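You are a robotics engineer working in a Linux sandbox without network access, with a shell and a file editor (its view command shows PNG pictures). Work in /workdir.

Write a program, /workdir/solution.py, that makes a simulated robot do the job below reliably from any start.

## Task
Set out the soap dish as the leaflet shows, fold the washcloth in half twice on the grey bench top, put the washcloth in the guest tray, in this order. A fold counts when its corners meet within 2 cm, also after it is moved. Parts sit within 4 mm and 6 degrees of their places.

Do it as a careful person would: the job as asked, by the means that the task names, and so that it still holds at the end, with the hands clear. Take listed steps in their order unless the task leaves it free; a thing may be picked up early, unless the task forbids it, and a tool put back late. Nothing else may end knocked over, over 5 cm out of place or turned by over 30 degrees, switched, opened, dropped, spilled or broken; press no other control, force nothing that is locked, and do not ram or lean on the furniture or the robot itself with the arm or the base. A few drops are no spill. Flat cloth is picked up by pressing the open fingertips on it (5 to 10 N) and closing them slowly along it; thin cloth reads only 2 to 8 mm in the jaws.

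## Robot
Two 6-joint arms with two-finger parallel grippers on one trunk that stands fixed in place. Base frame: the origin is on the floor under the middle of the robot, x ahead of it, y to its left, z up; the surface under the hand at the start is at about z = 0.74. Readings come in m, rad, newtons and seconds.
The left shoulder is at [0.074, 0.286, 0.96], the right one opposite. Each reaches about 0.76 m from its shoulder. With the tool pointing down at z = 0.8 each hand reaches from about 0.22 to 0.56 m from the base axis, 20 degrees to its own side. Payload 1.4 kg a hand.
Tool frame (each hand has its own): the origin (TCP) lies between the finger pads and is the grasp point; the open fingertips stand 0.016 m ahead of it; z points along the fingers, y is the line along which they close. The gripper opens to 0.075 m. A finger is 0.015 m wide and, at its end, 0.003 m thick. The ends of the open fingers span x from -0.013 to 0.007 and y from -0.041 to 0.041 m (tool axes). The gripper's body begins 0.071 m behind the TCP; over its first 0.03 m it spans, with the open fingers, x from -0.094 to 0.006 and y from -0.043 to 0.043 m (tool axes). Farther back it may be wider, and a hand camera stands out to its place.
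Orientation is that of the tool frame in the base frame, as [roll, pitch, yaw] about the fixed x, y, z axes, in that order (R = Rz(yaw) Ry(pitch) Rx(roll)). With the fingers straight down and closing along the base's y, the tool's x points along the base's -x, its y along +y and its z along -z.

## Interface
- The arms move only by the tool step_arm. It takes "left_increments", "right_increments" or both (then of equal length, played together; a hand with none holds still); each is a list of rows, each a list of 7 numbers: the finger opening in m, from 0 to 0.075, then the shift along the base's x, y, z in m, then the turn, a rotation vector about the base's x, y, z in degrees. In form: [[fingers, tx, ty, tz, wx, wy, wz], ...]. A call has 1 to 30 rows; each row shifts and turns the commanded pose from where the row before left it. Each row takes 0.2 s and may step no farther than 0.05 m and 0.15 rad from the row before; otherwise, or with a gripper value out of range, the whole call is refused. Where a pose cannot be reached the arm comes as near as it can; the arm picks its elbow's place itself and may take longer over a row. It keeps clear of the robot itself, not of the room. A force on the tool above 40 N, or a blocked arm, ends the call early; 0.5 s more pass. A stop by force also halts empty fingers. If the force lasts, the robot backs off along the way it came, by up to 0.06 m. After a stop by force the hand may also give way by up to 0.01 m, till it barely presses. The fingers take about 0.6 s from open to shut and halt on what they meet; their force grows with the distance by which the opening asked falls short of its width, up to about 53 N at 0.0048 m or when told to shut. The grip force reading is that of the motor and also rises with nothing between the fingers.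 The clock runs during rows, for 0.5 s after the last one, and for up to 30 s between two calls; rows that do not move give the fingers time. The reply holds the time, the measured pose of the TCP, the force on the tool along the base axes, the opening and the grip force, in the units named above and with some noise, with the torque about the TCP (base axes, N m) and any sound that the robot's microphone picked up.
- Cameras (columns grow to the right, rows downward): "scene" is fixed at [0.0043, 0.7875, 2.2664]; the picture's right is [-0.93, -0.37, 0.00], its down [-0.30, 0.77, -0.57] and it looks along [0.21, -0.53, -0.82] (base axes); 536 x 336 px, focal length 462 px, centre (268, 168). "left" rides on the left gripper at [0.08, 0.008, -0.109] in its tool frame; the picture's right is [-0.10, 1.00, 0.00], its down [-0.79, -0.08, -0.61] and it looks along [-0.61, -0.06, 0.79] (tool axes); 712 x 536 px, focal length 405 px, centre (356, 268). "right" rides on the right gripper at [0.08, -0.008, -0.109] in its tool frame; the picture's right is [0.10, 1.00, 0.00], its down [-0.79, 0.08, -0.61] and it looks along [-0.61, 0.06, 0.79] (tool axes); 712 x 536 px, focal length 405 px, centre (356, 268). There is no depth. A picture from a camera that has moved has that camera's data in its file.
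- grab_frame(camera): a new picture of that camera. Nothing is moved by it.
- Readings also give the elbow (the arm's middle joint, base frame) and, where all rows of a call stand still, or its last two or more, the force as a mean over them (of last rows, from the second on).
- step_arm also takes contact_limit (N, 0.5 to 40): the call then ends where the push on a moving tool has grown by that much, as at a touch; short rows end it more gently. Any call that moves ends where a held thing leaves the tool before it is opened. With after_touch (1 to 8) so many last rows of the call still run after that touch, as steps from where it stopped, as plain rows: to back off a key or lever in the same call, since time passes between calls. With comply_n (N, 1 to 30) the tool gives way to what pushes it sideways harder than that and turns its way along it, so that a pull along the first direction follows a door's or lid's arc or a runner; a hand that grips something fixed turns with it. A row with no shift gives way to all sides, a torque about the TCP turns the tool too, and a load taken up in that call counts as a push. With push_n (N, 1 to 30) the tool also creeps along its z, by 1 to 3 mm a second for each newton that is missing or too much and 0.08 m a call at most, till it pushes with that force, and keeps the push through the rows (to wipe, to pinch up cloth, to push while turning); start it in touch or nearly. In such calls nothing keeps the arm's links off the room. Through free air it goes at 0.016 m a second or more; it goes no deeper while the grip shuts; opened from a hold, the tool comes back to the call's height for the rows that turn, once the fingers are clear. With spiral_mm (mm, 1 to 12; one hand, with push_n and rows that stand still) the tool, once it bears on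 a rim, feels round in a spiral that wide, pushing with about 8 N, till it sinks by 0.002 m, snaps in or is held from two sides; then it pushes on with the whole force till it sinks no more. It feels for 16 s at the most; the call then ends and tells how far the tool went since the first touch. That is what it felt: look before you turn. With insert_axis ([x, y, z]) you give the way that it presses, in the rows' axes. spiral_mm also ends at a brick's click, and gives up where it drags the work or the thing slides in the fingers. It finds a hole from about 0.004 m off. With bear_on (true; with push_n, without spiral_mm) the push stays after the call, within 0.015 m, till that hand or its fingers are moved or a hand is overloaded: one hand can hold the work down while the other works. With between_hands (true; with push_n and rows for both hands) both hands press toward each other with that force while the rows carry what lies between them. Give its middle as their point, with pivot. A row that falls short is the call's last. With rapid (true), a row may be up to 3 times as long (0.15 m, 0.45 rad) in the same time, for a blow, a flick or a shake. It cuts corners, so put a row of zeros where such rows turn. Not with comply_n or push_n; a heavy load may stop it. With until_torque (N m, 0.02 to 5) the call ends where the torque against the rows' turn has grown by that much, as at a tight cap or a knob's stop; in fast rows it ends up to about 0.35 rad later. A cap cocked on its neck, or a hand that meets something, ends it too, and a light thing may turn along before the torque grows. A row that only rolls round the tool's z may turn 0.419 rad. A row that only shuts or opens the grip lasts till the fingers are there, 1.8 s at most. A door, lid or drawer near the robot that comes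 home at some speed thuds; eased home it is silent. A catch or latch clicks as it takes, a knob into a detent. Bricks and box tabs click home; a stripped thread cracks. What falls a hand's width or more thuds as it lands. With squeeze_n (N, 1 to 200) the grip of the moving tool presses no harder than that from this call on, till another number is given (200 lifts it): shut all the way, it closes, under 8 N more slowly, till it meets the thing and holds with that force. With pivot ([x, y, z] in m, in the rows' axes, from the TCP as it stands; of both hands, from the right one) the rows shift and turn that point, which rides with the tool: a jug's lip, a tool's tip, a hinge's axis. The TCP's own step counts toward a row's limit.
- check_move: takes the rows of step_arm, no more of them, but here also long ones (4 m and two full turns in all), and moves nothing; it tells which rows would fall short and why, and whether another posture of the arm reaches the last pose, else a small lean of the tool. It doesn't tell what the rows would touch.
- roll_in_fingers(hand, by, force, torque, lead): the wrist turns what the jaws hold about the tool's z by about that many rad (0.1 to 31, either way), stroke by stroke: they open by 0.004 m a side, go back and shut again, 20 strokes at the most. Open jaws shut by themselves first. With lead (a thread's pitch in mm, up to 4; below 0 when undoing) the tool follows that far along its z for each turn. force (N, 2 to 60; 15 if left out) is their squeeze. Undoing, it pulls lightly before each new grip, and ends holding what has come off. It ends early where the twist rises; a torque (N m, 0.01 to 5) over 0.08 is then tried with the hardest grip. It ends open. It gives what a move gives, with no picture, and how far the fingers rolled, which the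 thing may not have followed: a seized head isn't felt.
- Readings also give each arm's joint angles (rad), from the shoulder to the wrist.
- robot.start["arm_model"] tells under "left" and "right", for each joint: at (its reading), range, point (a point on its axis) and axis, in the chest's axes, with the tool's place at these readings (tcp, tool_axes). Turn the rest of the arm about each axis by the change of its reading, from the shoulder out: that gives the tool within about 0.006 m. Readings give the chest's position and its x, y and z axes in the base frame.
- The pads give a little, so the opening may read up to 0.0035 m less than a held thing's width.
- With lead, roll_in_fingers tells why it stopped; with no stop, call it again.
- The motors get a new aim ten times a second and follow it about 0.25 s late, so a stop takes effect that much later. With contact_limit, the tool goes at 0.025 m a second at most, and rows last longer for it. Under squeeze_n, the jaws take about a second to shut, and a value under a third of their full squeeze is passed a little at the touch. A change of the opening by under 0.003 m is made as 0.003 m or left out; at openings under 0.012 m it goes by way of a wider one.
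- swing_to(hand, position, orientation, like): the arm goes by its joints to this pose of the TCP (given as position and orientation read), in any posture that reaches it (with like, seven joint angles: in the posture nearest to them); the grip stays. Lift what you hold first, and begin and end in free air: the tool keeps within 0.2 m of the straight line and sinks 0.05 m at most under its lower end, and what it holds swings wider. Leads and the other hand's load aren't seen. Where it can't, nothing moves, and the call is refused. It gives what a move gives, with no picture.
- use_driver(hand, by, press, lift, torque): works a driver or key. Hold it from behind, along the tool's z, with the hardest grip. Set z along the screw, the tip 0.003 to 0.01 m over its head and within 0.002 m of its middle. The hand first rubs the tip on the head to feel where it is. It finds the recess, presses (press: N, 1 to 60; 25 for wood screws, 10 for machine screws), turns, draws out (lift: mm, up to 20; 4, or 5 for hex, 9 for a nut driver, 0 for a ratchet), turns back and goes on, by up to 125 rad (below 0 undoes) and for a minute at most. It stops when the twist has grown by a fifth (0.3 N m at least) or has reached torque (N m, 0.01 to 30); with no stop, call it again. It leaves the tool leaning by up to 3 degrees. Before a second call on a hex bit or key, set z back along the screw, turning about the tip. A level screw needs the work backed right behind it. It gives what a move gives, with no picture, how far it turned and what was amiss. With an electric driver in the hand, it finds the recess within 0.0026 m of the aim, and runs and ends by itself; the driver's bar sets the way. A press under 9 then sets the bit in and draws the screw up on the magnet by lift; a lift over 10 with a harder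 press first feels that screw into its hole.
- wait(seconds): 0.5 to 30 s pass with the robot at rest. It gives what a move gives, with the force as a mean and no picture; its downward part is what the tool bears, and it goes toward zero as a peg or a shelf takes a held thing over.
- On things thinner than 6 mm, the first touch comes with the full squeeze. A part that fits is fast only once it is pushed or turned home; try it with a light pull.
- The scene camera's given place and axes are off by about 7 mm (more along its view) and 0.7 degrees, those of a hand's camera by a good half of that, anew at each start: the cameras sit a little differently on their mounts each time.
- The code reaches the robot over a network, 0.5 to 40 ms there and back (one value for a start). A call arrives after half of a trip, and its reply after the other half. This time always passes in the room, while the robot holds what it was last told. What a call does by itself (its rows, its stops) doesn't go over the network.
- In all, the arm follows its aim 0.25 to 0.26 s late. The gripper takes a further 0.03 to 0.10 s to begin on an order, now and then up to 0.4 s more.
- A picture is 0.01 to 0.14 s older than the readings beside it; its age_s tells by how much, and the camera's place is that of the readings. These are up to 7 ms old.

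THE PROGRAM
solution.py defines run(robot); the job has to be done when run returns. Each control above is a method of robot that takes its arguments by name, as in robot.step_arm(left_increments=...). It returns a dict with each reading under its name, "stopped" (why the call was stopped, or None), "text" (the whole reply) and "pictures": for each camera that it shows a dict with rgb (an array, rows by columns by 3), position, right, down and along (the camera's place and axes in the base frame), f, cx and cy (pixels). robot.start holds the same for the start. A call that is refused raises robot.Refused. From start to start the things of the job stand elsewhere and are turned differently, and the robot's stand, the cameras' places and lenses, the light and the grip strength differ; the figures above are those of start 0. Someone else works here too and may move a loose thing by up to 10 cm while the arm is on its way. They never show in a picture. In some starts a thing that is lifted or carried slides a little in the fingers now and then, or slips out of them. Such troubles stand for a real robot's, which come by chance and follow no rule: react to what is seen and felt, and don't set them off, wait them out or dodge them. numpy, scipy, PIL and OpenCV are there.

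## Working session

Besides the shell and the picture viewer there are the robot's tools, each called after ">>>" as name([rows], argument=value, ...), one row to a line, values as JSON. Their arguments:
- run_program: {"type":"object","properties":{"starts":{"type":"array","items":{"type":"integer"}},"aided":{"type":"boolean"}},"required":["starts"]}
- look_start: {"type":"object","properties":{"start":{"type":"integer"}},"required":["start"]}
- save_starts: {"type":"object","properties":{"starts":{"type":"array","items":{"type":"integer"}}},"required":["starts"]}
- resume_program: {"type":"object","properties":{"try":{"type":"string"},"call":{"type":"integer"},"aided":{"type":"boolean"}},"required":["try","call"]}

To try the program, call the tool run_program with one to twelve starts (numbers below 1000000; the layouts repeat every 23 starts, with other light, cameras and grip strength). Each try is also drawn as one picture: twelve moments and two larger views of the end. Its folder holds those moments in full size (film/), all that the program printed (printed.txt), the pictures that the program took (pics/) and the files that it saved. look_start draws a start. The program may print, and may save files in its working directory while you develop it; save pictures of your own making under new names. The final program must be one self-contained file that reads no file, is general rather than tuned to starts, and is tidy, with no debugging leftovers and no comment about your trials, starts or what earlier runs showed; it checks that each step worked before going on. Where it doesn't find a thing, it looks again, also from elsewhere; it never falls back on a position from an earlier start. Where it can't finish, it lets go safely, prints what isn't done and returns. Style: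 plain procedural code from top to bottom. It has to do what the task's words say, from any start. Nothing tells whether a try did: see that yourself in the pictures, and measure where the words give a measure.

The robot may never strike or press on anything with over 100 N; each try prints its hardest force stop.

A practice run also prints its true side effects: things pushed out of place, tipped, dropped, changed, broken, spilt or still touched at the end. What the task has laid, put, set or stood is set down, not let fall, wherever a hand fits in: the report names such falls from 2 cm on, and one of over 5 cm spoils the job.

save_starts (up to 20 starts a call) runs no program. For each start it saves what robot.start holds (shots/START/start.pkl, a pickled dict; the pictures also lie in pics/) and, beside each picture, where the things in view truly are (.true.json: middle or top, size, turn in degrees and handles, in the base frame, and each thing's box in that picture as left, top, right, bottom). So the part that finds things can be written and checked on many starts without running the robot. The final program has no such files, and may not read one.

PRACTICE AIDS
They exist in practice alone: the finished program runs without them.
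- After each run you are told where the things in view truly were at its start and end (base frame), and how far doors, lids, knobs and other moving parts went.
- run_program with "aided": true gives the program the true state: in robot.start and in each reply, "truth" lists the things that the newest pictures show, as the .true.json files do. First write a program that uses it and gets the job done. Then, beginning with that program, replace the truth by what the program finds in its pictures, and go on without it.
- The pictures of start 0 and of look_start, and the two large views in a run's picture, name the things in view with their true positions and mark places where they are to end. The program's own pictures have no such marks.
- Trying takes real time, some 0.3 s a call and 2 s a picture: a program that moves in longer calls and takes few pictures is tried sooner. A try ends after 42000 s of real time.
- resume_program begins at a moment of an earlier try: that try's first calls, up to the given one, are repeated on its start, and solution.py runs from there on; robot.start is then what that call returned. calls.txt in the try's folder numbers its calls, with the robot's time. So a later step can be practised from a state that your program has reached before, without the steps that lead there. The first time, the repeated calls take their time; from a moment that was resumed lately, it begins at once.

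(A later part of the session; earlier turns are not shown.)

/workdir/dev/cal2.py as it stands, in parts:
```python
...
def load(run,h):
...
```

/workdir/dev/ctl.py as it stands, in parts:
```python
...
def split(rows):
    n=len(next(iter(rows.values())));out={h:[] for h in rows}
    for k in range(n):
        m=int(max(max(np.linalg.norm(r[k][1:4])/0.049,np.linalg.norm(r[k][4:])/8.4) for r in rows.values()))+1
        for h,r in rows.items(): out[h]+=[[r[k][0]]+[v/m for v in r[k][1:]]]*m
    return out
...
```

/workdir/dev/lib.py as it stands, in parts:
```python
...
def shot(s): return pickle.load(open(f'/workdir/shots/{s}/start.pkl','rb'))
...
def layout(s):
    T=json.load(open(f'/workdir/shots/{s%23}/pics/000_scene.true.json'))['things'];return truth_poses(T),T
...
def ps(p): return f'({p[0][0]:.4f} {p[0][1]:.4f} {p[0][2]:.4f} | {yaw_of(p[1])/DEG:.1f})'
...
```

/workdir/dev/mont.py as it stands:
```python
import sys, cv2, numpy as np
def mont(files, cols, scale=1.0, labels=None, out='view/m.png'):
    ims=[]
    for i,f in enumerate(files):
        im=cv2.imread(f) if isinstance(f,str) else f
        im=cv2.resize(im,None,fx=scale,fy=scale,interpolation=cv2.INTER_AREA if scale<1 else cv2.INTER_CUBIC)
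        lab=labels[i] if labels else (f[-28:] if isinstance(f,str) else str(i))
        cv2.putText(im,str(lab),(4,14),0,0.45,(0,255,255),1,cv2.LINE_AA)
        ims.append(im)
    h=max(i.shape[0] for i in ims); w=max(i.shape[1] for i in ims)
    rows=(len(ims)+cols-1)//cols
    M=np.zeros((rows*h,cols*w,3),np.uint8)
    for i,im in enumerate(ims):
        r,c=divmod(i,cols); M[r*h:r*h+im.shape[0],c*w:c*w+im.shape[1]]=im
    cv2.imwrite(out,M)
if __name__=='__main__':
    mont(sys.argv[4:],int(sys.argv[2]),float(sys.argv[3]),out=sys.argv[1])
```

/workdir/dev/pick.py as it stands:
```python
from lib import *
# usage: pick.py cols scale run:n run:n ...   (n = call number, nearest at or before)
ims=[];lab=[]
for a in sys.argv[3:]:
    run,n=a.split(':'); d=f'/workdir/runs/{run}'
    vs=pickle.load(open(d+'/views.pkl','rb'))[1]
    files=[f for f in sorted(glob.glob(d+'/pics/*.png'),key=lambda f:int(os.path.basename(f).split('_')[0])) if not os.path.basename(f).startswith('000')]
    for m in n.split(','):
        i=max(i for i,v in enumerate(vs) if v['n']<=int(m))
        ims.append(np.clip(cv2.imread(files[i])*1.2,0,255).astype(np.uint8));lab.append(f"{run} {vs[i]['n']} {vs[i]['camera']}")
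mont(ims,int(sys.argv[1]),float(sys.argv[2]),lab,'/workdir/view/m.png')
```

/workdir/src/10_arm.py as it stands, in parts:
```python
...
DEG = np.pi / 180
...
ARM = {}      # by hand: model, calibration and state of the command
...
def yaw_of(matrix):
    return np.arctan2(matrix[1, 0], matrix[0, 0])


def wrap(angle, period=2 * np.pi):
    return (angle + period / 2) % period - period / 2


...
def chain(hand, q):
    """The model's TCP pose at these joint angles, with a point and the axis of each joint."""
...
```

```bash
cd /workdir; cat dev/cl.sh; cat dev/x9.py; cat dev/lib.py; cat dev/fake.py; cat dev/build.py
```

```text
#!/bin/bash
# cl.sh run [width]: compact cloth log
awk '/CHECKPOINT parts/{f=1} f' /workdir/runs/$1/dbg.txt | sed -E "s/np.float64//g; s/array//g; s/.*STOP.*(left|right) hand out of reach.*the arm would meet the (other arm|robot's body).*/GUARD \1 \2/; s/; the commanded.*//; s/ +/ /g; s/\[ /[/g; s/([0-9]\.[0-9]{3})[0-9]+/\1/g; s/'place'://g; s/'inwards'://g; s/'cost'://g; s/\(hand_pose.*//" | uniq -c | sed -E 's/^ +1 //' | cut -c1-${2:-200}
def seen_box(tag, middle, distance=0.42, level=0.002):
    o = look_at_cloth(middle, distance, level); b = o and box_of(o)
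    dbg('BOX', tag, bx(b)); cloth_log(tag)
    return o, b
def true_gap(pairs):
    c = true_cloth(); return max(np.linalg.norm(c[i] - c[j]) for i, j in pairs)
ALL = [(i, j) for i in range(4) for j in range(i)]
def true_flat():
    c = true_cloth(); return min(np.linalg.norm(c[i] - c[i - 1]) for i in range(4)) > 0.262 and min(np.linalg.norm(c[i] - c[i - 2]) for i in range(2)) > 0.368
def unpinch(opening):
    for _ in range(2):
        if send({h: still_rows(list(np.arange(0.012, opening + 0.001, 0.006))) for h in HANDS}): break
    for h in HANDS: ARM[h]['grip'] = opening
    glide([{h: raised(hand_pose(h), 0.05) for h in HANDS}], 0.012); cloth_log('unpinched')
def corner_pictures(box):
    for hand, i in (('left', 2), ('right', 1)):
        ARM[hand]['grip'] = 0.0
        go_look(hand, box['corners'][i], 0.18, 0.0, -10 * DEG, above=16 * DEG, floor=0.81)
def cloth_experiment(v):
    TRY.update(v); print('variant', list(v.values()), end=': ')
    outline = find_cloth(); cloth_log('heap'); tried = []
    for attempt in range(3):
        for above in (14, -5, 0):
            choice = outline and choose_corners(outline, tried)
            if choice: break
            outline = look_at_cloth(outline['middle'] if outline else work_place(SIDE / 2), 0.46, above=above * DEG)
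        if not choice: return print('no corners')
        tried.append((choice[0]['left']['place'], choice[0]['right']['place']))
        spread(*choice)
        outline, box = seen_box('flat', work_place(SIDE / 2))
        op = ROBOT['link'].truth['washcloth']['lies_open']; print('open', op, true_flat(), end=' ')
        if true_flat(): break
    else:
        if op < 0.9: return print()
    checkpoint('flat')
    if v['pre'] and pinch_sides(box, v['pre']): unpinch(v['pre'])
    for _ in range(2):
        if fold_first(box): break
        outline, box = seen_box('flat again', box['pose'][0])
    outline, box = seen_box('half', fold_place(SIDE / 2) + 0.06 * X, 0.36, 0.006)
    g = min(true_gap([(0, 3), (1, 2)]), true_gap([(0, 1), (2, 3)])); print('half', round(g * 1000), end=' ')
    checkpoint('half')
    if g > 0.07: return print()
    for _ in range(2):
        if fold_second(box): break
        outline, box = seen_box('half again', box['pose'][0], 0.36, 0.006)
    outline, box = seen_box('quarter', fold_place(SIDE / 4) + 0.06 * X, 0.3, 0.01)
    print('quarter', round(true_gap(ALL) * 1000), end=' ')
    corner_pictures(box)
    checkpoint('quarter')
    if true_gap(ALL) > 0.08: return print()
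    if take_folded(box):
        drape({'right': tipped((fold_place(SIDE / 4), tool_axes(np.pi / 2, 10 * DEG)), X, v['tilt3'] * DEG)}, -X, path_onto_bench(0.12, 0.011))
    outline, box = seen_box('moved', fold_place(SIDE / 4) + 0.06 * X, 0.3, 0.01)
    print('moved', round(true_gap(ALL) * 1000), end=' ')
    TRY['take'] = v['take2']
    if take_folded(box): lay_in_tray()
    well = compose(THINGS['tray'], flat_pose(0, WELL_Y, 0, 0))
    ARM['right']['grip'] = 0.0; w = go_look('right', well[0], 0.3, lean=-20 * DEG, above=15 * DEG)
    o = w and cloth_outline([w], well[0], 0.015, 0.14); dbg('BOX tray', ps(well), bx(o and box_of(o, yaw_of(well[1]))))
    park('right'); cloth_log('tray'); print('tray', round(true_gap(ALL) * 1000))
KEYS = 'left right pre opening1 offset1 tilt1 opening2 offset2 tilt2 take take2 tilt3'.split()
TA, TB, TC, TD = (45, 0.014, 0.05), (45, 0.022, 0.05), (0, 0.012, 0.04), (28, 0.016, 0.05)
ROWS = [(45, -45, 0, 0.045, 0.001, 30, 0.07, 0.002, 30, TA, TC, 0), (90, 0, 0.045, 0.045, 0.001, 30, 0.05, 0.002, 30, TB, TA, 20),
        (45, 0, 0, 0.07, 0.001, 30, 0.07, 0.004, 0, TD, TB, 0), (45, -45, 0.07, 0.07, 0.002, 0, 0.05, 0.004, 0, TA, TD, 20),
        (90, -45, 0.03, 0.06, 0.001, 30, 0.06, 0.002, 30, TB, TC, 0), (45, 0, 0.06, 0.03, 0.002, 0, 0.04, 0.002, 30, TC, TA, 20)]
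def variant(i): return dict(zip(KEYS, ROWS[i % len(ROWS)]))
import glob,pickle,sys,json,os
for _f in sorted(glob.glob('/workdir/src/*.py')): exec(compile(open(_f).read(),_f,'exec'))
np.set_printoptions(precision=4,suppress=True,linewidth=200)
from mont import mont
class Fake:
    def __init__(s,st): s.start=st
def shot(s): return pickle.load(open(f'/workdir/shots/{s}/start.pkl','rb'))
NAMES={'tray':'guest tray','dish':'soap dish','rest':'slatted soap rest','soap':'soap bar'}
def truth_poses(things):
    o={}
    for n,m in NAMES.items():
        for t in things:
            if t['name']==m and 'centre' in t: o[n]=flat_pose(*t['centre'][:2],t['foot_top_z'][0],t['yaw']*DEG)
    return o
def layout(s):
    T=json.load(open(f'/workdir/shots/{s%23}/pics/000_scene.true.json'))['things'];return truth_poses(T),T
def overlay(view,items,im=None,zoom=1):
    im=cv2.resize(view['rgb'][...,::-1],None,fx=zoom,fy=zoom,interpolation=cv2.INTER_CUBIC) if im is None else im
    for name,pose,col in items:
        P,_,_=visible_edges(view,name,pose,{})
        for u in (project(view,P)+0.5)*zoom-0.5: cv2.circle(im,(int(round(u[0])),int(round(u[1]))),0 if zoom<2 else 1,col,-1)
    return im
def dbg(*a): print(*[(f'{x:.4f}' if isinstance(x,(float,np.floating)) else x) for x in a])
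def checkpoint(n): pass
def ps(p): return f'({p[0][0]:.4f} {p[0][1]:.4f} {p[0][2]:.4f} | {yaw_of(p[1])/DEG:.1f})'
def load_run(run,fresh=True):
    d=f'/workdir/runs/{run}'
    arm,vs=pickle.load(open(d+'/views.pkl','rb'))
    ARM.clear();ARM.update(arm);THINGS.clear();MARKS.clear();SIGHTS.clear()
    files=[f for f in sorted(glob.glob(d+'/pics/*.png'),key=lambda f:int(os.path.basename(f).split('_')[0])) if not os.path.basename(f).startswith('000')]
    out=[]
    for v,f in zip(vs,files):
        assert f.endswith(v['camera']+'.png'),(f,v['camera'])
        rgb=cv2.imread(f)[...,::-1].copy()
        w=dict(v,rgb=rgb,file=f,log=np.log(cv2.GaussianBlur(rgb.astype(np.float32),(0,0),0.8)+6))
        w['true']=truth_poses(list(v['truth'].values()))
        if v['camera'] in HANDS:
            h=v['camera']; ARM[h]['error']=v['error'][h]; ARM[h]['camera']=v['mount'][h]; refresh(w)
        else: w['blind']=np.zeros(rgb.shape[:2],bool)
        out.append(w)
    return out
def use(v):
    for h in HANDS: ARM[h]['error']=v['error'][h]; ARM[h]['camera']=v['mount'][h]; ARM[h]['q']=v['qs'][h]; ARM[h]['width']=v['widths'][h]
    BENCH.update(v.get('bench',{}))
def true_lie(n): return ''
# offline stand-in: exact kinematics, cloth drawn as a polygon that follows a script. usage: fake.py run variant
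import sys, os, pickle, glob
os.makedirs('/tmp/fake_start0', exist_ok=True); os.chdir('/tmp/fake_start0')
exec(compile(open('/workdir/solution.py').read(), '/workdir/solution.py', 'exec'))
class Fake:
    class Refused(Exception): pass
    def __init__(s, run):
        s.a, t, m, si, b, n, s.truth0 = pickle.load(open(f'/workdir/runs/{run}/state_parts.pkl', 'rb'))
        ARM.update(s.a); s.cmd = {h: chain(h, s.a[h]['q'])[0] for h in HANDS}; s.w = {h: 0.05 for h in HANDS}
        s.pics = pickle.load(open(f'/workdir/shots/{int(run.split("start")[1]) % 23}/start.pkl', 'rb'))['pictures']
        s.t = 0; c = np.array(s.truth0['washcloth']['own_corners']); s.poly = np.array([c[2], c[1], c[1] + [0.02, 0.1, 0], c[3]]); s.start = s.reply(); s.low = 9
    def reply(s):
        r = {'stopped': None, 'text': '', 'time_s': s.t}
        for h in HANDS:
            r.update({h + '_position': s.cmd[h][0].tolist(), h + '_orientation': Rotation.from_matrix(s.cmd[h][1]).as_euler('xyz').tolist(), h + '_grip_width': s.w[h], h + '_contact_force': [0, 0, 0], h + '_joint angles': [0] * 7})
        r['truth'] = [dict(s.truth0['washcloth'], lies_open=1.0, own_corners=np.tile(s.poly[0], (4, 1)).tolist())]
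        return r
    def step_arm(s, **k):
        for h in HANDS:
            rows = k.get(h + '_increments', [])
            assert len(rows) <= 30 and (h + '_increments' not in k or rows)
            for row in rows:
                assert 0 <= row[0] <= 0.075 and np.linalg.norm(row[1:4]) <= 0.05 and np.linalg.norm(row[4:]) * DEG <= 0.15, row
                s.cmd[h] = s.cmd[h][0] + row[1:4], turn(np.array(row[4:]) * DEG) @ s.cmd[h][1]; s.w[h] = max(row[0], 0.004)
        if 'left_increments' in k and 'right_increments' in k: assert len(k['left_increments']) == len(k['right_increments'])
        s.t += 0.5 + 0.2 * max(len(k.get(h + '_increments', [])) for h in HANDS)
        return s.reply()
    def grab_frame(s, camera):
        p = dict(s.pics[camera]); im = np.full(p['rgb'].shape, 130, np.uint8)
        pose = compose(hand_pose(camera), ARM[camera]['camera']) if camera in HANDS else camera_pose(p)
        P = np.concatenate([np.linspace(a, b, 20) for a, b in zip(s.poly, np.roll(s.poly, 1, 0))]); P[:, 2] = 0.742
        u = project({'pose': pose, 'f': p['f'], 'centre': np.array([p['cx'], p['cy']]) - 0.5}, P)
        cv2.fillPoly(im, [np.clip(u, -5000, 5000).round().astype(np.int32)], (60, 130, 90)); p['rgb'] = im
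        return s.reply() | {'pictures': {camera: p}}
F = Fake(sys.argv[1]); restore(F, f'/workdir/runs/{sys.argv[1]}/state_parts.pkl')
# no friction in the stand-in
FRICTION[:] = 0; STIFFNESS[:] = 1e5
for h in HANDS: ARM[h]['lead'][:] = 0
_drape = drape
def rect(c, sx, sy): return np.array([c + [a * sx / 2, b * sy / 2, 0] for a, b in ((-1, -1), (1, -1), (1, 1), (-1, 1))])
def drape(ends, way, path):
    r = _drape(ends, way, path); length = 0.24 if path[0][1] > 0.2 else 0.12; c = np.mean([p[0] for p in ends.values()], 0) - way * length / 2
    F.poly = rect(c, SIDE, SIDE) if length > 0.2 else rect(c, SIDE / 2, SIDE) if len(ends) == 2 else rect(c, SIDE / 2, SIDE / 2)
    return r
def true_flat(): return True
_glide = glide
def glide(stops, *a, **k):
    r = _glide(stops, *a, **k)
    for h, p in stops[-1].items():
        e = np.linalg.norm(hand_pose(h)[0] - p[0]); t = np.linalg.norm(turn_of(hand_pose(h)[1] @ p[1].T)) / DEG
        if e > 0.003 or t > 5: dbg('  GLIDE', h, ps(p), 'short', round(e * 1000), 'tip', round(t))
    return r
exec(sys.argv[2]); print('time', F.t, 'calls', ROBOT['link'].n)
import sys,glob,re
# usage: build.py            -> final solution.py ;  build.py hook.py -> dev solution.py
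src=''.join(open(f).read() for f in sorted(glob.glob('/workdir/src/*.py')))
if len(sys.argv)>1:
    src+='\n\n'+open('/workdir/dev/hooks.py').read()+''.join('\n'+open(f).read() for f in sys.argv[1:] if f!='-')
else:
    src=''.join(l for l in src.splitlines(True) if not re.match(r'\s*(dbg|checkpoint)\(',l))
compile(src,'solution.py','exec')
open('/workdir/solution.py','w').write(src)
```

```bash
cd /workdir; for s in 3 9 10; do echo == $s; sed -n '/CHECKPOINT parts/,/CHECKPOINT flat/p' runs/018_start$s/dbg.txt | cut -c1-260 | head -24; done
```

```text
== 3
[279] CHECKPOINT parts call 279 cpu 34.1168
[288] CLOTH heap [[491, 12, 3], [538, -87, 3], [317, 5, 6], [462, 153, 4]] d03 144 d12 239 d01 110 d23 207 d02 174 d13 252 open 0.4300 top 0.0540 w [0.0, 0.0] t 435.1000
[288] corners [([0.54, -0.097], 125, 6.5), ([0.555, 0.007], 207, 5.6), ([0.467, 0.15], -116, 0.6), ([0.32, 0.006], 22, 0.2)]
[288] pairs [(-11.6, [0.467, 0.15], [0.54, -0.097], np.float64(1.0)), (-5.5, [0.467, 0.15], [0.555, 0.007], np.float64(1.0)), (-13.7, [0.467, 0.15], [0.32, 0.006], np.float64(-1.0)), (-8.0, [0.32, 0.006], [0.54, -0.097], np.float64(-1.0))]
[292] corner left {'place': array([0.4669, 0.1496, 0.74  ]), 'inwards': np.float64(-2.03144597599877), 'cost': np.float64(0.58128362145751)} [{'place': array([0.467 , 0.1484, 0.74  ]), 'inwards': np.float64(-2.001941670972222), 'cost': np.float64(0.37861922654
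[295] corner right {'place': array([0.3201, 0.006 , 0.74  ]), 'inwards': np.float64(0.38714605972866806), 'cost': np.float64(0.2339921567766947)} [{'place': array([0.3223, 0.0026, 0.74  ]), 'inwards': np.float64(0.4138551318648754), 'cost': np.float64(0.063153
[296] over l: along 0.0 across -0.5 z 10.1 tilt -0.07 yaw 0.3 w 30.0 | r: along -1.1 across -0.2 z 10.5 tilt -0.27 yaw -0.0 w 30.0 | 
[299] pressed l: along -0.4 across -0.5 z 3.7 tilt 0.10 yaw 0.0 w 30.0 | r: along -1.4 across -0.3 z 4.4 tilt -0.27 yaw 0.1 w 29.9 | 
[300] closed l: along -1.1 across 0.2 z 3.5 tilt -0.01 yaw 0.0 w 7.7 | r: along 1.3 across -0.4 z 4.1 tilt 0.35 yaw 0.1 w 4.7 | 
[303] stretched [0.0006 0.2225 0.0009]
[305] CLOTH hanging [[597, 105, 29], [629, -144, 80], [589, -82, 272], [585, 139, 274]] d03 248 d12 206 d01 256 d23 221 d02 307 d13 346 open 0.1600 top 0.3000 w [0.0073, 0.0046] t 475.1000
[305] hanging  ['(0.6033 0.1309 1.0352 | -174.3)', '(0.6021 -0.0902 1.0260 | 173.2)']
[308] CLOTH draped [[593, 152, 3], [586, -124, 4], [323, -86, 11], [317, 143, 3]] d03 276 d12 266 d01 276 d23 229 d02 360 d13 379 open 0.9500 top 0.0230 w [0.0074, 0.0046] t 483.2000
[308] draped l: along -6.7 across 6.7 z -0.1 tilt -2.38 yaw 0.6 w 7.4 | r: along 10.9 across 3.7 z 4.4 tilt 3.23 yaw 0.1 w 4.6 |  
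[309] STOP None ["right hand out of reach, approached as far as the arm can: row 1 (row 1: the arm can't take that pose from this posture; short by 0.0 m and 0.07 rad)", "left joints allow a turn about the tool's z of: [2.618, -1.571]", "right joints allow a t
[319] BOX flat (0.4572 0.0147 0.7400 | -0.9) size [278. 276.] stray 5 gaps [2. 7. 3. 2.] corners [[320, -117], [594, -129], [598, 150], [317, 155]]
[320] CLOTH flat [[593, 152, 3], [586, -124, 4], [315, -109, 4], [315, 154, 4]] d03 278 d12 271 d01 276 d23 263 d02 381 d13 388 open 0.9800 top 0.0090 w [0.0, 0.0] t 507.7000
[321] CHECKPOINT flat call 321 cpu 36.4548
== 9
[419] CHECKPOINT parts call 419 cpu 47.6544
[428] CLOTH heap [[491, 112, 3], [538, 13, 3], [317, 105, 6], [462, 253, 4]] d03 144 d12 239 d01 110 d23 207 d02 174 d13 252 open 0.4300 top 0.0540 w [0.0, 0.0] t 620.4000
[428] corners [([0.312, 0.107], 22, 0.0), ([0.534, 0.006], 119, 4.9), ([0.46, 0.25], -116, 0.3)]
[428] pairs [(-9.8, [0.312, 0.107], [0.534, 0.006], np.float64(-1.0)), (-14.1, [0.46, 0.25], [0.312, 0.107], np.float64(-1.0)), (-13.2, [0.46, 0.25], [0.534, 0.006], np.float64(1.0))]
[432] corner left {'place': array([0.4599, 0.2497, 0.74  ]), 'inwards': np.float64(-2.0312494199746522), 'cost': np.float64(0.3453302045195889)} [{'place': array([0.4619, 0.2484, 0.74  ]), 'inwards': np.float64(-2.018235700437622), 'cost': np.float64(0.4628123
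[433] STOP None ['right hand out of reach, approached as far as the arm can: row 24 (row 24: the arm would meet the other arm; short by 0.015 m and 0.017 rad)', "right joints allow a turn about the tool's z of: [0.698, 0.0]"]
[436] corner right {'place': array([0.3124, 0.1071, 0.74  ]), 'inwards': np.float64(0.3810514756730132), 'cost': np.float64(0.004707332102146447)} [{'place': array([0.3127, 0.1015, 0.74  ]), 'inwards': np.float64(0.3953936575654171), 'cost': np.float64(0.20570
[439] over l: along -0.7 across 0.2 z 9.4 tilt -0.04 yaw -0.1 w 30.0 | r: along 0.0 across -0.5 z 8.9 tilt -0.03 yaw 0.3 w 30.0 | 
[442] pressed l: along -1.6 across -0.5 z 5.1 tilt -0.01 yaw 0.2 w 30.0 | r: along -0.6 across -1.4 z 3.8 tilt -0.26 yaw 0.3 w 30.0 | 
[443] closed l: along -0.1 across 0.2 z 5.0 tilt 0.46 yaw 0.3 w 4.3 | r: along 0.9 across -1.0 z 4.1 tilt 0.08 yaw 0.3 w 5.8 | 
[446] stretched [ 0.0026  0.2218 -0.0013]
[448] CLOTH hanging [[589, 245, 22], [586, 9, 68], [582, 60, 272], [577, 277, 270]] d03 250 d12 210 d01 240 d23 217 d02 311 d13 336 open 0.1300 top 0.2970 w [0.0038, 0.0031] t 665.7000
[448] hanging  ['(0.5967 0.2703 1.0290 | -179.9)', '(0.5892 0.0482 1.0282 | 163.2)']
[451] CLOTH draped [[582, 301, 3], [589, 24, 3], [319, 56, 6], [308, 282, 6]] d03 275 d12 272 d01 277 d23 226 d02 359 d13 381 open 0.9600 top 0.0150 w [0.0038, 0.0031] t 674.2000
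[451] draped l: along -6.2 across -0.2 z 0.8 tilt -1.49 yaw -0.0 w 3.8 | r: along 10.1 across 2.3 z 1.1 tilt 2.47 yaw 0.5 w 3.1 |  
[452] STOP None ["right hand out of reach, approached as far as the arm can: row 1 (row 1: the arm can't take that pose from this posture; short by 0.0 m and 0.052 rad)", "left joints allow a turn about the tool's z of: [2.094, -2.094]", "right joints allow a 
[462] BOX flat (0.4472 0.1595 0.7400 | 0.2) size [277. 274.] stray 5 gaps [6. 7. 3. 0.] corners [[312, 27], [588, 18], [583, 297], [306, 296]]
[463] CLOTH flat [[582, 301, 3], [588, 24, 3], [313, 33, 3], [308, 296, 5]] d03 274 d12 275 d01 277 d23 263 d02 380 d13 390 open 1.0000 top 0.0090 w [0.0, 0.0] t 699.2000
[464] CHECKPOINT flat call 464 cpu 49.9187
== 10
[270] CHECKPOINT parts call 270 cpu 33.2016
[279] CLOTH heap [[491, 12, 3], [538, -87, 3], [317, 5, 6], [462, 153, 4]] d03 144 d12 239 d01 110 d23 207 d02 174 d13 252 open 0.4300 top 0.0540 w [0.0, 0.0] t 411.0000
[279] corners [([0.539, -0.098], 124, 7.1), ([0.467, 0.149], -117, 0.3), ([0.322, 0.007], 22, 0.1)]
[279] pairs [(-11.2, [0.467, 0.149], [0.539, -0.098], np.float64(1.0)), (-13.9, [0.467, 0.149], [0.322, 0.007], np.float64(-1.0)), (-6.2, [0.322, 0.007], [0.539, -0.098], np.float64(-1.0))]
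[283] corner left {'place': array([0.4675, 0.1486, 0.74  ]), 'inwards': np.float64(-2.0378195545060955), 'cost': np.float64(0.3374501728660619)} [{'place': array([0.4699, 0.1483, 0.74  ]), 'inwards': np.float64(-2.001101603830402), 'cost': np.float64(0.3463359
[286] corner right {'place': array([0.3216, 0.007 , 0.74  ]), 'inwards': np.float64(0.38731275528351494), 'cost': np.float64(0.1310619695044608)} [{'place': array([0.3239, 0.0016, 0.74  ]), 'inwards': np.float64(0.408663723685081), 'cost': np.float64(0.2021765
[290] over l: along -0.1 across 0.8 z 12.0 tilt -0.01 yaw 0.0 w 30.0 | r: along 0.3 across -1.3 z 8.8 tilt -0.04 yaw 0.3 w 30.0 | 
[293] pressed l: along -0.1 across 0.1 z 10.8 tilt 0.05 yaw -0.1 w 30.0 | r: along -1.7 across 0.0 z 4.2 tilt -0.26 yaw -0.0 w 30.0 | 
[294] closed l: along -1.4 across 0.8 z 10.3 tilt -0.47 yaw -0.2 w 5.1 | r: along -1.0 across 0.4 z 4.2 tilt -0.09 yaw -0.1 w 7.5 | 
[297] stretched [-0.0052  0.2296 -0.0009]
[299] CLOTH hanging [[602, 136, 34], [591, -128, 57], [586, -85, 273], [597, 141, 264]] d03 230 d12 220 d01 265 d23 226 d02 326 d13 339 open 0.1500 top 0.2960 w [0.0027, 0.003] t 454.2000
[299] hanging  ['(0.5985 0.1361 1.0255 | -134.8)', '(0.6011 -0.0964 1.0254 | 173.8)']
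[302] CLOTH draped [[589, 149, 3], [584, -130, 3], [321, -89, 9], [329, 143, 3]] d03 260 d12 266 d01 279 d23 232 d02 358 d13 374 open 0.9600 top 0.0210 w [0.0027, 0.003] t 462.2000
[302] draped l: along -7.1 across 1.0 z 4.8 tilt -2.13 yaw 0.2 w 2.7 | r: along 7.0 across 3.1 z 2.3 tilt 1.96 yaw 0.5 w 3.0 |  
[312] BOX flat (0.4545 0.0096 0.7400 | -2.1) size [276. 275.] stray 4 gaps [3. 6. 2. 3.] corners [[314, -119], [588, -137], [596, 142], [319, 152]]
[313] CLOTH flat [[589, 149, 3], [584, -130, 3], [310, -115, 4], [317, 155, 4]] d03 272 d12 274 d01 279 d23 270 d02 384 d13 391 open 1.0000 top 0.0100 w [0.0, 0.0] t 485.5000
[314] CHECKPOINT flat call 314 cpu 35.5621
```

```bash
cd /workdir; for s in 5 7 2 4 13 15 16 11 18; do echo == $s; dev/cl.sh 018_start$s 230 | grep -v 'corner \(left\|right\)' | sed -n '2,13p'; done 2>&1 | cut -c1-230 | head -125
```

```text
== 5
[392] CLOTH heap [[441, 112, 3], [488, 13, 3], [267, 105, 6], [412, 254, 4]] d03 145 d12 239 d01 110 d23 208 d02 174 d13 253 open 0.430 top 0.054 w [0.0, 0.0] t 572.200
[392] corners [([0.263, 0.107], 23, 0.0), ([0.482, 0.009], 126, 5.1), ([0.408, 0.25], -116, 0.2)]
[392] pairs [(-7.4, [0.263, 0.107], [0.482, 0.009], (-1.0)), (-14.1, [0.408, 0.25], [0.263, 0.107], (-1.0)), (-11.8, [0.408, 0.25], [0.482, 0.009], (1.0))]
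[404] over l: along -0.0 across -0.9 z 9.7 tilt 0.03 yaw 0.1 w 30.0 | r: along 0.5 across -0.5 z 10.7 tilt 0.02 yaw 0.2 w 30.0 | 
GUARD right robot's body
[406] pressed l: along 0.0 across -1.4 z 5.4 tilt 0.03 yaw -0.0 w 30.0 | r: along 1.0 across -0.3 z 5.5 tilt 0.16 yaw 0.1 w 30.0 | 
[407] closed l: along -2.6 across -0.8 z 5.5 tilt -0.77 yaw -0.3 w 5.2 | r: along 1.4 across -0.4 z 5.4 tilt 0.27 yaw -0.1 w 0.0 | 
      5 GUARD right robot's body
[417] over r: along 0.5 across -3.1 z 16.7 tilt 0.29 yaw 1.5 w 30.0 | 
      2 GUARD right robot's body
[419] pressed r: along 0.6 across -3.1 z 16.9 tilt 0.29 yaw 1.5 w 30.0 | 
[420] closed r: along -1.0 across -4.3 z 13.0 tilt -0.04 yaw 1.3 w 0.0 | 
== 7
[559] CLOTH heap [[391, 62, 3], [438, -37, 3], [217, 55, 6], [362, 204, 4]] d03 145 d12 239 d01 110 d23 208 d02 174 d13 253 open 0.430 top 0.054 w [0.0, 0.0] t 838.800
[559] corners [([0.446, -0.047], 132, 4.5), ([0.375, 0.199], -115, 0.2), ([0.228, 0.054], 23, 0.2)]
[559] pairs [(-12.7, [0.375, 0.199], [0.446, -0.047], (1.0)), (-14.2, [0.375, 0.199], [0.228, 0.054], (-1.0)), (-9.2, [0.228, 0.054], [0.446, -0.047], (-1.0))]
      3 GUARD right other arm
      6 GUARD right other arm
[574] over l: along -4.0 across -3.0 z 8.0 tilt -0.72 yaw -0.4 w 30.0 | r: along -59.2 across 24.7 z 118.4 tilt 0.45 yaw -5.9 w 30.0 | 
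      4 GUARD right other arm
[580] STOP stopped in row 1 (left hand): the force on the tool passed its limit at 49 N (the readings are from after the stop) (forearm on the other arm)
[580] pressed l: along -2.5 across -2.3 z 4.8 tilt -1.27 yaw 0.3 w 29.8 | r: along -66.4 across 15.2 z 73.2 tilt -2.98 yaw -5.7 w 30.0 | 
[581] closed l: along -1.9 across -2.6 z 5.3 tilt -1.21 yaw 0.3 w 4.8 | r: along -66.2 across 15.1 z 73.3 tilt -2.87 yaw -5.7 w 0.0 | 
[582] STOP stopped in row 1 (left hand): the arm was blocked (forearm on the other arm)
      3 GUARD right other arm
== 2
[318] CLOTH heap [[491, 12, 3], [538, -90, 3], [317, 5, 6], [462, 153, 4]] d03 144 d12 241 d01 112 d23 207 d02 174 d13 255 open 0.440 top 0.052 w [0.0, 0.0] t 535.400
[318] corners [([0.328, 0.004], 23, 0.0), ([0.569, -0.048], 158, 10.0), ([0.472, 0.149], -116, 0.6)]
[318] pairs [(-13.8, [0.472, 0.149], [0.328, 0.004], (-1.0)), (-5.2, [0.472, 0.149], [0.569, -0.048], (1.0))]
      3 GUARD right other arm
      2 GUARD right other arm
[333] over l: along 0.3 across 0.7 z 9.1 tilt 0.14 yaw -0.1 w 30.0 | r: along 1.9 across 1.1 z 7.9 tilt 0.61 yaw 0.0 w 30.0 | 
GUARD left other arm
[336] pressed l: along -0.4 across 0.5 z 7.1 tilt 0.15 yaw -0.2 w 30.0 | r: along 2.6 across 0.9 z 4.6 tilt 0.62 yaw -0.1 w 30.0 | 
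[337] STOP stopped in row 4 (left hand): the held thing left the tool
[338] pressed l: along -0.1 across 0.2 z 6.7 tilt 0.20 yaw -0.1 w 29.4 | r: along 5.8 across 0.5 z 4.6 tilt 1.19 yaw -0.1 w 30.2 | 
[339] closed l: along -0.4 across 0.1 z 6.5 tilt 0.03 yaw -0.0 w 7.0 | r: along 6.5 across 0.7 z 4.4 tilt 1.42 yaw -0.0 w 4.2 | 
[342] stretched [-0.000 0.225 0.001 ]
== 4
[505] CLOTH heap [[406, 42, 3], [469, -50, 3], [249, 60, 7], [407, 176, 4]] d03 134 d12 246 d01 112 d23 196 d02 158 d13 234 open 0.440 top 0.051 w [0.0, 0.0] t 734.000
[505] corners [([0.397, 0.179], -117, 0.2), ([0.341, 0.173], -69, 4.1), ([0.24, 0.064], -1, 0.0)]
[505] pairs [(-13.0, [0.397, 0.179], [0.24, 0.064], (-1.0))]
      3 GUARD right other arm
[524] BOX flat (0.372 0.052 0.740 | -44.5) size [206. 161.] stray 26 gaps [18. 11. 24. 18.] corners [[223, 58], [409, -67], [485, 29], [375, 190]]
[525] CLOTH flat [[406, 42, 3], [469, -50, 3], [249, 60, 7], [407, 176, 4]] d03 134 d12 246 d01 112 d23 196 d02 158 d13 234 open 0.440 top 0.051 w [0.0, 0.0] t 773.100
[525] corners [([0.398, 0.18], -115, 0.0), ([0.341, 0.175], -73, 1.8), ([0.24, 0.064], 1, 0.4)]
[525] pairs [(-11.9, [0.398, 0.18], [0.24, 0.064], (-1.0))]
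      3 GUARD right other arm
[544] BOX flat (0.372 0.052 0.740 | -44.4) size [205. 162.] stray 26 gaps [18. 11. 23. 19.] corners [[223, 58], [409, -67], [483, 29], [375, 192]]
[545] CLOTH flat [[406, 42, 3], [469, -50, 3], [249, 60, 7], [407, 176, 4]] d03 134 d12 246 d01 112 d23 196 d02 158 d13 234 open 0.440 top 0.051 w [0.0, 0.0] t 811.500
[545] corners [([0.398, 0.18], -116, 0.0), ([0.341, 0.175], -73, 2.2), ([0.24, 0.064], 1, 0.5)]
== 13
[318] CLOTH heap [[412, -41, 3], [473, -129, 3], [262, -39, 3], [401, 100, 4]] d03 141 d12 229 d01 107 d23 197 d02 150 d13 240 open 0.370 top 0.056 w [0.0, 0.0] t 471.200
[318] corners [([0.395, 0.103], -122, 0.3), ([0.343, 0.09], -41, 2.7), ([0.255, -0.036], 8, 1.1)]
[318] pairs [(-12.8, [0.395, 0.103], [0.255, -0.036], (-1.0))]
      3 GUARD right other arm
      6 GUARD right other arm
[333] over l: along -1.4 across -1.0 z 11.0 tilt -0.31 yaw -0.3 w 30.1 | r: along -36.0 across 17.5 z 106.8 tilt -0.06 yaw -7.9 w 30.1 | 
      2 GUARD right other arm
[336] pressed l: along -2.5 across -2.9 z 4.7 tilt -0.72 yaw -0.1 w 30.1 | r: along -44.5 across 1.7 z 80.6 tilt -2.57 yaw -7.7 w 30.1 | 
[337] closed l: along -1.6 across -2.0 z 4.6 tilt -0.72 yaw -0.1 w 4.7 | r: along -45.1 across 1.5 z 79.7 tilt -2.80 yaw -7.7 w 0.0 | 
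      4 GUARD right other arm
      6 GUARD right other arm
[349] over r: along -20.7 across -1.2 z 92.9 tilt -2.16 yaw -16.1 w 30.1 | 
== 15
[375] CLOTH heap [[441, -38, 3], [488, -137, 3], [267, -45, 6], [412, 103, 4]] d03 144 d12 239 d01 110 d23 207 d02 174 d13 252 open 0.430 top 0.054 w [0.0, 0.0] t 551.400
[375] corners [([0.27, -0.041], 24, 0.1), ([0.415, 0.107], -114, 0.4)]
[375] pairs [(-14.1, [0.415, 0.107], [0.27, -0.041], (-1.0))]
      6 GUARD right robot's body
[388] over l: along 4.0 across 5.5 z 15.1 tilt 0.78 yaw -0.2 w 30.1 | r: along -2.4 across -1.3 z 17.3 tilt -0.18 yaw 0.0 w 30.1 | 
      3 GUARD right robot's body
[391] pressed l: along -4.1 across -5.3 z 4.8 tilt -0.26 yaw -0.3 w 29.7 | r: along -2.6 across -1.3 z 17.3 tilt -0.30 yaw 0.0 w 30.1 | 
[392] closed l: along -4.2 across -4.1 z 4.6 tilt -0.26 yaw -0.3 w 2.8 | r: along -3.6 across -1.1 z 16.2 tilt -0.40 yaw 0.2 w 0.0 | 
      6 GUARD right robot's body
[402] over r: along -8.8 across -2.7 z 13.2 tilt -1.45 yaw 0.0 w 30.1 | 
      2 GUARD right robot's body
[404] pressed r: along -8.8 across -2.6 z 13.1 tilt -1.45 yaw 0.0 w 30.1 | 
== 16
[572] CLOTH heap [[391, 62, 3], [438, -37, 3], [217, 55, 6], [362, 204, 4]] d03 145 d12 239 d01 110 d23 208 d02 174 d13 253 open 0.430 top 0.054 w [0.0, 0.0] t 861.500
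[572] corners [([0.421, -0.05], 133, 4.6), ([0.353, 0.2], -115, 0.3), ([0.205, 0.055], 24, 0.2)]
[572] pairs [(-13.8, [0.353, 0.2], [0.421, -0.05], (1.0)), (-14.0, [0.353, 0.2], [0.205, 0.055], (-1.0)), (-8.0, [0.205, 0.055], [0.421, -0.05], (-1.0))]
[582] over l: along -0.5 across 0.8 z 9.9 tilt 0.24 yaw -0.1 w 30.0 | r: along -0.4 across 1.5 z 10.5 tilt -0.05 yaw -0.0 w 30.0 | 
GUARD right robot's body
[584] pressed l: along 0.3 across -0.1 z 4.6 tilt 0.12 yaw 0.1 w 30.0 | r: along 0.1 across -0.8 z 5.4 tilt 0.23 yaw 0.1 w 30.0 | 
[585] closed l: along -2.4 across 0.5 z 4.3 tilt -0.97 yaw 0.3 w 6.3 | r: along -0.0 across -1.0 z 5.1 tilt 0.23 yaw 0.1 w 3.4 | 
[587] STOP stopped in row 14 (left hand): the held thing left the tool
[588] stretched [0.000 0.241 0.004]
[590] CLOTH hanging [[548, 77, 3], [527, -20, 74], [537, 1, 275], [549, -30, 61]] d03 122 d12 202 d01 122 d23 217 d02 283 d13 27 open 0.140 top 0.304 w [0.0, 0.003] t 909.800
[590] hanging ['(0.536 0.233 1.026 | -140.1)', '(0.538 -0.007 1.028 | 171.7)']
[593] CLOTH draped [[439, 63, 3], [513, -60, 3], [270, -4, 8], [512, -43, 18]] d03 130 d12 249 d01 144 d23 245 d02 182 d13 23 open 0.330 top 0.039 w [0.0, 0.003] t 917.600
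== 11
[278] CLOTH heap [[491, -38, 3], [538, -137, 3], [317, -45, 6], [462, 103, 4]] d03 144 d12 239 d01 110 d23 207 d02 174 d13 252 open 0.430 top 0.054 w [0.0, 0.0] t 401.500
[278] corners [([0.314, -0.047], 23, 0.0), ([0.458, 0.098], -115, 0.6)]
[278] pairs [(-13.8, [0.458, 0.098], [0.314, -0.047], (-1.0))]
      3 GUARD right other arm
      6 GUARD right other arm
[293] over l: along -1.7 across -1.8 z 8.8 tilt -0.41 yaw -0.1 w 30.1 | r: along -27.3 across 5.0 z 105.0 tilt 0.32 yaw -3.9 w 30.1 | 
      3 GUARD right other arm
[299] pressed l: along -2.3 across -1.2 z 1.5 tilt -1.30 yaw -0.2 w 29.9 | r: along -37.6 across -35.0 z 30.5 tilt -3.15 yaw -3.9 w 30.1 | 
[300] STOP stopped in row 4 (left hand): the held thing left the tool
[304] pressed l: along 0.9 across -0.4 z 4.2 tilt -0.84 yaw -0.1 w 30.1 | r: along -37.4 across -34.0 z 1.6 tilt -3.28 yaw -3.9 w 29.9 | 
[305] closed l: along 1.9 across -0.0 z 4.2 tilt -0.61 yaw -0.0 w 8.1 | r: along -27.6 across -32.1 z 0.5 tilt -1.08 yaw -3.9 w 0.0 | 
      4 GUARD right other arm
== 18
[786] CLOTH heap [[453, -5, 3], [516, -96, 3], [292, -25, 8], [467, 127, 4]] d03 133 d12 235 d01 111 d23 232 d02 162 d13 228 open 0.460 top 0.053 w [0.0, 0.0] t 1175.400
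[786] corners [([0.286, -0.023], 15, 0.0), ([0.516, -0.109], 145, 4.5), ([0.46, 0.128], -133, 0.0)]
[786] pairs [(-15.4, [0.46, 0.128], [0.286, -0.023], (-1.0)), (-12.3, [0.46, 0.128], [0.516, -0.109], (1.0))]
[798] over l: along -2.1 across -0.8 z 8.4 tilt -0.19 yaw -0.1 w 29.9 | r: along 0.0 across -0.0 z 9.8 tilt 0.00 yaw -0.2 w 29.9 | 
[801] pressed l: along 1.0 across 1.4 z 4.8 tilt 0.20 yaw -0.2 w 29.9 | r: along -0.7 across -1.6 z 4.2 tilt 0.02 yaw -0.1 w 29.9 | 
[802] closed l: along 3.5 across 2.2 z 4.9 tilt 0.60 yaw -0.2 w 4.7 | r: along 1.7 across -0.7 z 4.4 tilt 0.58 yaw 0.0 w 4.3 | 
[805] stretched [0.000 0.228 0.000]
[807] CLOTH hanging [[573, 165, 23], [573, -98, 47], [580, -74, 273], [572, 172, 274]] d03 251 d12 227 d01 264 d23 246 d02 346 d13 353 open 0.110 top 0.290 w [0.004, 0.004] t 1221.200
[807] hanging ['(0.592 0.165 1.030 | -175.7)', '(0.591 -0.063 1.027 | -138.3)']
[810] CLOTH draped [[586, 189, 3], [585, -89, 3], [314, -76, 14], [311, 176, 9]] d03 275 d12 272 d01 278 d23 252 d02 380 d13 381 open 0.970 top 0.015 w [0.004, 0.004] t 1229.200
[810] draped l: along -4.9 across 2.8 z 1.0 tilt -1.60 yaw -0.2 w 4.0 | r: along 4.1 across 4.9 z 0.1 tilt 1.04 yaw 0.6 w 4.0 | 
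[820] BOX flat (0.446 0.052 0.740 | -1.5) size [274. 275.] stray 4 gaps [0. 5. 3. 2.] corners [[309, -76], [580, -94], [587, 189], [311, 192]]
```

```bash
cd /workdir; cat > dev/t_heap.py <<'E'
exec(open('/workdir/dev/lib.py').read())
for s in range(23):
    P,T=layout(s)
    c=[t for t in T if t['name']=='washcloth'][0]
    lf=[t for t in T if 'leaf' in t['name']]
    b=[t for t in T if 'bench' in t['name']]
    p,a=P['tray']
    print(s,(np.array(c['own_corners'])[:,:2]*1000).round().astype(int).tolist(),'tray',ps(P['tray']),'edge',round(p[1]+abs(a[1,:2])@[0.103,0.142],3),[ (t['name'],t.get('centre')) for t in lf])
print([t['name'] for t in T])
E
cd dev; python3 t_heap.py
```

```text
0 [[441, 12], [488, -87], [267, 5], [412, 153]] tray (0.4850 -0.2970 0.7400 | -57.0) edge -0.133 []
1 [[491, -38], [538, -137], [317, -45], [462, 103]] tray (0.5040 -0.3630 0.7400 | 90.0) edge -0.26 []
2 [[491, 12], [538, -87], [317, 5], [462, 153]] tray (0.5240 -0.2800 0.7400 | -116.0) edge -0.125 []
3 [[491, 12], [538, -87], [317, 5], [462, 153]] tray (0.4570 -0.3160 0.7400 | -164.0) edge -0.151 []
4 [[406, 42], [469, -50], [249, 60], [407, 176]] tray (0.5000 -0.2920 0.7400 | 78.0) edge -0.162 []
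5 [[441, 112], [488, 13], [267, 105], [412, 254]] tray (0.4850 -0.1690 0.7400 | 78.0) edge -0.039 []
6 [[475, 25], [539, -63], [318, 22], [462, 163]] tray (0.5050 -0.2680 0.7400 | -175.0) edge -0.118 []
7 [[391, 62], [438, -37], [217, 55], [362, 204]] tray (0.3960 -0.2220 0.7400 | 85.0) edge -0.107 []
8 [[391, 12], [438, -87], [217, 5], [362, 154]] tray (0.4040 -0.2910 0.7400 | 91.0) edge -0.186 [('guest tray leaflet', [0.689, -0.219, 0.873])]
9 [[491, 112], [538, 13], [317, 105], [462, 253]] tray (0.4720 -0.1840 0.7400 | -30.0) edge -0.01 []
10 [[491, 12], [538, -87], [317, 5], [462, 153]] tray (0.5150 -0.3190 0.7400 | 75.0) edge -0.183 []
11 [[491, -38], [538, -137], [317, -45], [462, 103]] tray (0.5330 -0.3380 0.7400 | -3.0) edge -0.191 []
12 [[395, 41], [452, -54], [238, 47], [404, 175]] tray (0.4700 -0.2270 0.7400 | -13.0) edge -0.065 [('guest tray leaflet', [0.74, 0.009, 0.873])]
13 [[412, -41], [473, -129], [262, -39], [401, 100]] tray (0.4460 -0.3510 0.7400 | -129.0) edge -0.182 []
14 [[461, -1], [522, -101], [325, 9], [470, 132]] tray (0.5040 -0.2750 0.7400 | 107.0) edge -0.135 []
15 [[441, -38], [488, -137], [267, -45], [412, 103]] tray (0.5090 -0.3360 0.7400 | 106.0) edge -0.198 []
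16 [[391, 62], [438, -37], [217, 55], [362, 204]] tray (0.4020 -0.2070 0.7400 | 176.0) edge -0.058 []
17 [[478, -70], [556, -155], [337, -70], [469, 77]] tray (0.4920 -0.3700 0.7400 | -91.0) edge -0.265 []
18 [[453, -5], [516, -96], [292, -23], [467, 127]] tray (0.5380 -0.2970 0.7400 | 148.0) edge -0.122 []
19 [[441, 62], [488, -37], [267, 55], [412, 203]] tray (0.4460 -0.2730 0.7400 | -77.0) edge -0.141 []
20 [[371, -18], [431, -115], [242, -6], [361, 119]] tray (0.4600 -0.2600 0.7400 | 97.0) edge -0.14 []
21 [[406, 38], [474, -45], [260, 45], [411, 185]] tray (0.4870 -0.2310 0.7400 | -13.0) edge -0.069 []
22 [[441, 112], [488, 13], [267, 105], [412, 253]] tray (0.5260 -0.1930 0.7400 | 94.0) edge -0.08 []
['guest tray', 'soap dish', 'slatted soap rest', 'soap bar', 'washcloth', 'grey bench top', 'guest tray']
```

```bash
cd /workdir; ls runs/018_start3/pics | awk -F_ '$1>=78 && $1<=100' | tr '\n' ' '; python3 - <<'E'
import pickle
a,v=pickle.load(open('/workdir/runs/018_start3/views.pkl','rb'))
print([(i,w['n'],w['camera']) for i,w in enumerate(v) if 279<=w['n']<=321])
E
cat dev/hp.py
```

```text
079_left.json 079_left.png 083_left.json 083_left.png 087_left.json 087_left.png 090_left.json 090_left.png 095_left.json 095_left.png [(69, 280, 'scene'), (70, 283, 'left'), (71, 287, 'right'), (72, 288, 'scene'), (73, 292, 'left'), (74, 295, 'right'), (75, 305, 'scene'), (76, 308, 'scene'), (77, 315, 'left'), (78, 319, 'right'), (79, 320, 'scene')]
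import pickle,subprocess,sys
# usage: hp.py run cols scale [from to] : montage of the hand-camera pictures
run=sys.argv[1]; n=[str(v['n']) for v in pickle.load(open(f'/workdir/runs/{run}/views.pkl','rb'))[1] if v['camera']!='scene']
if len(sys.argv)>4: n=[m for m in n if int(sys.argv[4])<=int(m)<=int(sys.argv[5])]
subprocess.run(['python3','/workdir/dev/pick.py',sys.argv[2],sys.argv[3],run+':'+','.join(n)],cwd='/workdir/dev')
```

```bash
cd /workdir/dev; python3 hp.py 018_start3 3 0.65 283 319
```

```text
(no output)
```

View /workdir/view/m.png

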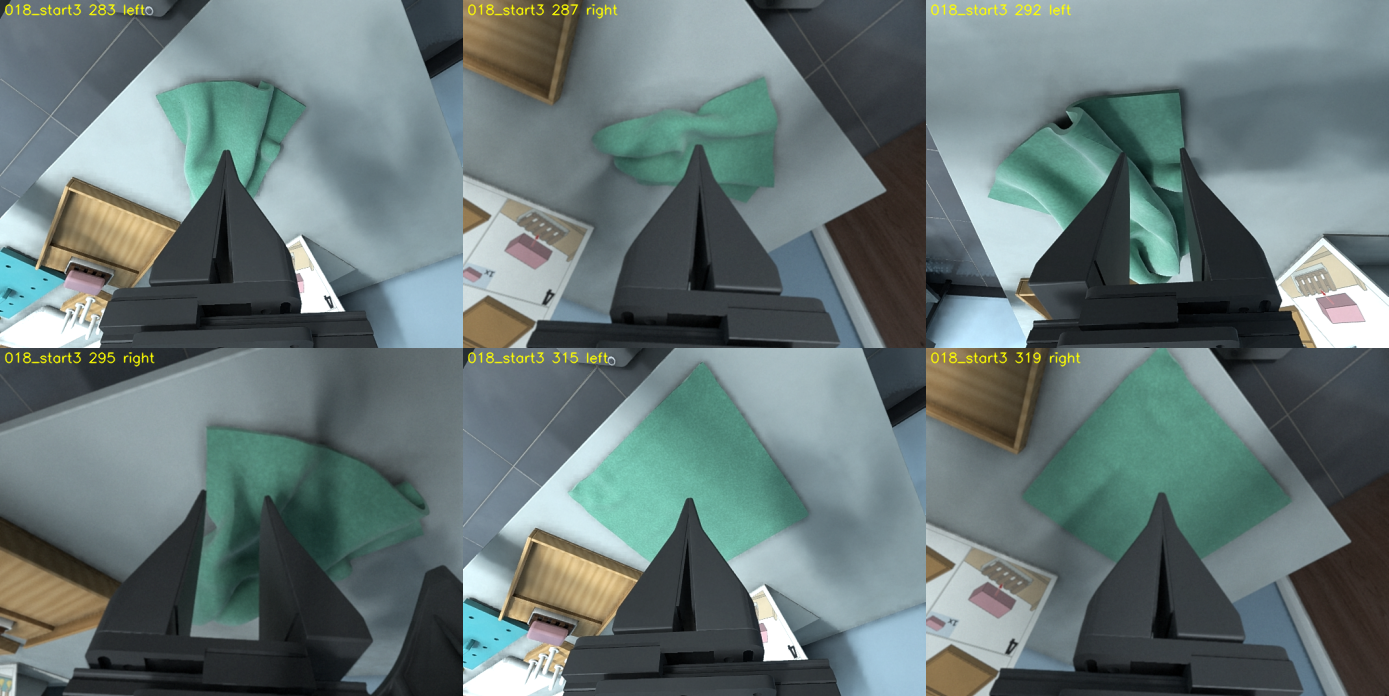

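```bash
cd /workdir/dev; cat > t_guard.py <<'E'
exec(open('/workdir/dev/lib.py').read())
import re,ast
for s in range(23):
    st=shot(s); print(s, st['chest position'], end='; ')
print()
for run,calls in (('018_start16',(582,583,584,585)),('018_start5',(404,405,406,417,418)),('018_start15',(388,391))):
    arm,vs=pickle.load(open(f'/workdir/runs/{run}/views.pkl','rb')); ARM.update(arm)
    for l in open(f'/workdir/runs/{run}/force.txt'):
        if int(l.split()[0]) in calls:
            m=re.search(r"\('r', \[.*?\], (\[.*?\])",l)
            if m:
                q=np.array(ast.literal_eval(m.group(1))); t=chain('right',q)[0]
                print(run,l.split()[0],'tcp',t[0].round(3),'head',round(wrap(yaw_of(t[1])+np.pi)/DEG),'cam',(t[0]+t[1]@[0.08,-0.008,-0.109]).round(3),'body',(t[0]+t[1]@[-0.094,0,-0.08]).round(3))
E
python3 t_guard.py; python3 - <<'E'
import cv2,numpy as np
ims=[cv2.resize(cv2.imread(f'/workdir/shots/{s}/pics/000_scene.png'),None,fx=0.6,fy=0.6,interpolation=cv2.INTER_AREA) for s in range(23)]
for s,im in enumerate(ims): cv2.putText(im,str(s),(4,16),0,0.6,(0,255,255),2)
ims+= [0*ims[0]]*2
cv2.imwrite('/workdir/view/m.png',np.vstack([np.hstack(ims[i:i+5]) for i in range(0,25,5)]))
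E
```

```text
0 [0.0001, 0.0, 0.9601]; 1 [0.0001, -0.0, 0.96]; 2 [0.0, -0.0001, 0.9599]; 3 [0.0001, -0.0001, 0.9599]; 4 [0.0, -0.0001, 0.9599]; 5 [-0.0, -0.0, 0.9601]; 6 [-0.0001, 0.0003, 0.9599]; 7 [-0.0, -0.0, 0.96]; 8 [-0.0, 0.0, 0.96]; 9 [0.0, -0.0001, 0.9599]; 10 [-0.0, -0.0001, 0.96]; 11 [-0.0, 0.0, 0.96]; 12 [0.0002, 0.0, 0.96]; 13 [-0.0, -0.0001, 0.96]; 14 [0.0, -0.0, 0.9601]; 15 [-0.0001, -0.0001, 0.9599]; 16 [-0.0, 0.0001, 0.9599]; 17 [0.0, 0.0002, 0.96]; 18 [0.0002, -0.0001, 0.96]; 19 [-0.0001, 0.0002, 0.9601]; 20 [-0.0002, 0.0001, 0.9599]; 21 [0.0001, -0.0001, 0.9599]; 22 [-0.0, 0.0, 0.96]; 
018_start16 582 tcp [0.225 0.096 0.779] head -21 cam [0.138 0.109 0.883] body [0.305 0.055 0.864]
018_start16 583 tcp [0.223 0.094 0.769] head -21 cam [0.137 0.108 0.873] body [0.304 0.054 0.854]
018_start16 584 tcp [0.223 0.094 0.769] head -21 cam [0.137 0.108 0.873] body [0.304 0.054 0.854]
018_start16 585 tcp [0.223 0.094 0.769] head -21 cam [0.137 0.108 0.873] body [0.304 0.054 0.854]
018_start5 404 tcp [0.278 0.13  0.777] head 20 cam [0.192 0.079 0.868] body [0.353 0.15  0.872]
018_start5 405 tcp [0.279 0.132 0.77 ] head 20 cam [0.192 0.081 0.861] body [0.354 0.151 0.866]
018_start5 406 tcp [0.279 0.132 0.77 ] head 20 cam [0.192 0.081 0.861] body [0.354 0.151 0.866]
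018_start5 417 tcp [0.267 0.128 0.781] head 10 cam [0.176 0.093 0.875] body [0.347 0.135 0.874]
018_start5 418 tcp [0.267 0.128 0.781] head 10 cam [0.176 0.093 0.875] body [0.347 0.135 0.874]
018_start15 388 tcp [ 0.285 -0.02   0.774] head -17 cam [0.184 0.002 0.861] body [ 0.354 -0.043  0.873]
018_start15 391 tcp [ 0.285 -0.02   0.774] head -17 cam [0.184 0.002 0.861] body [ 0.354 -0.043  0.873]
```

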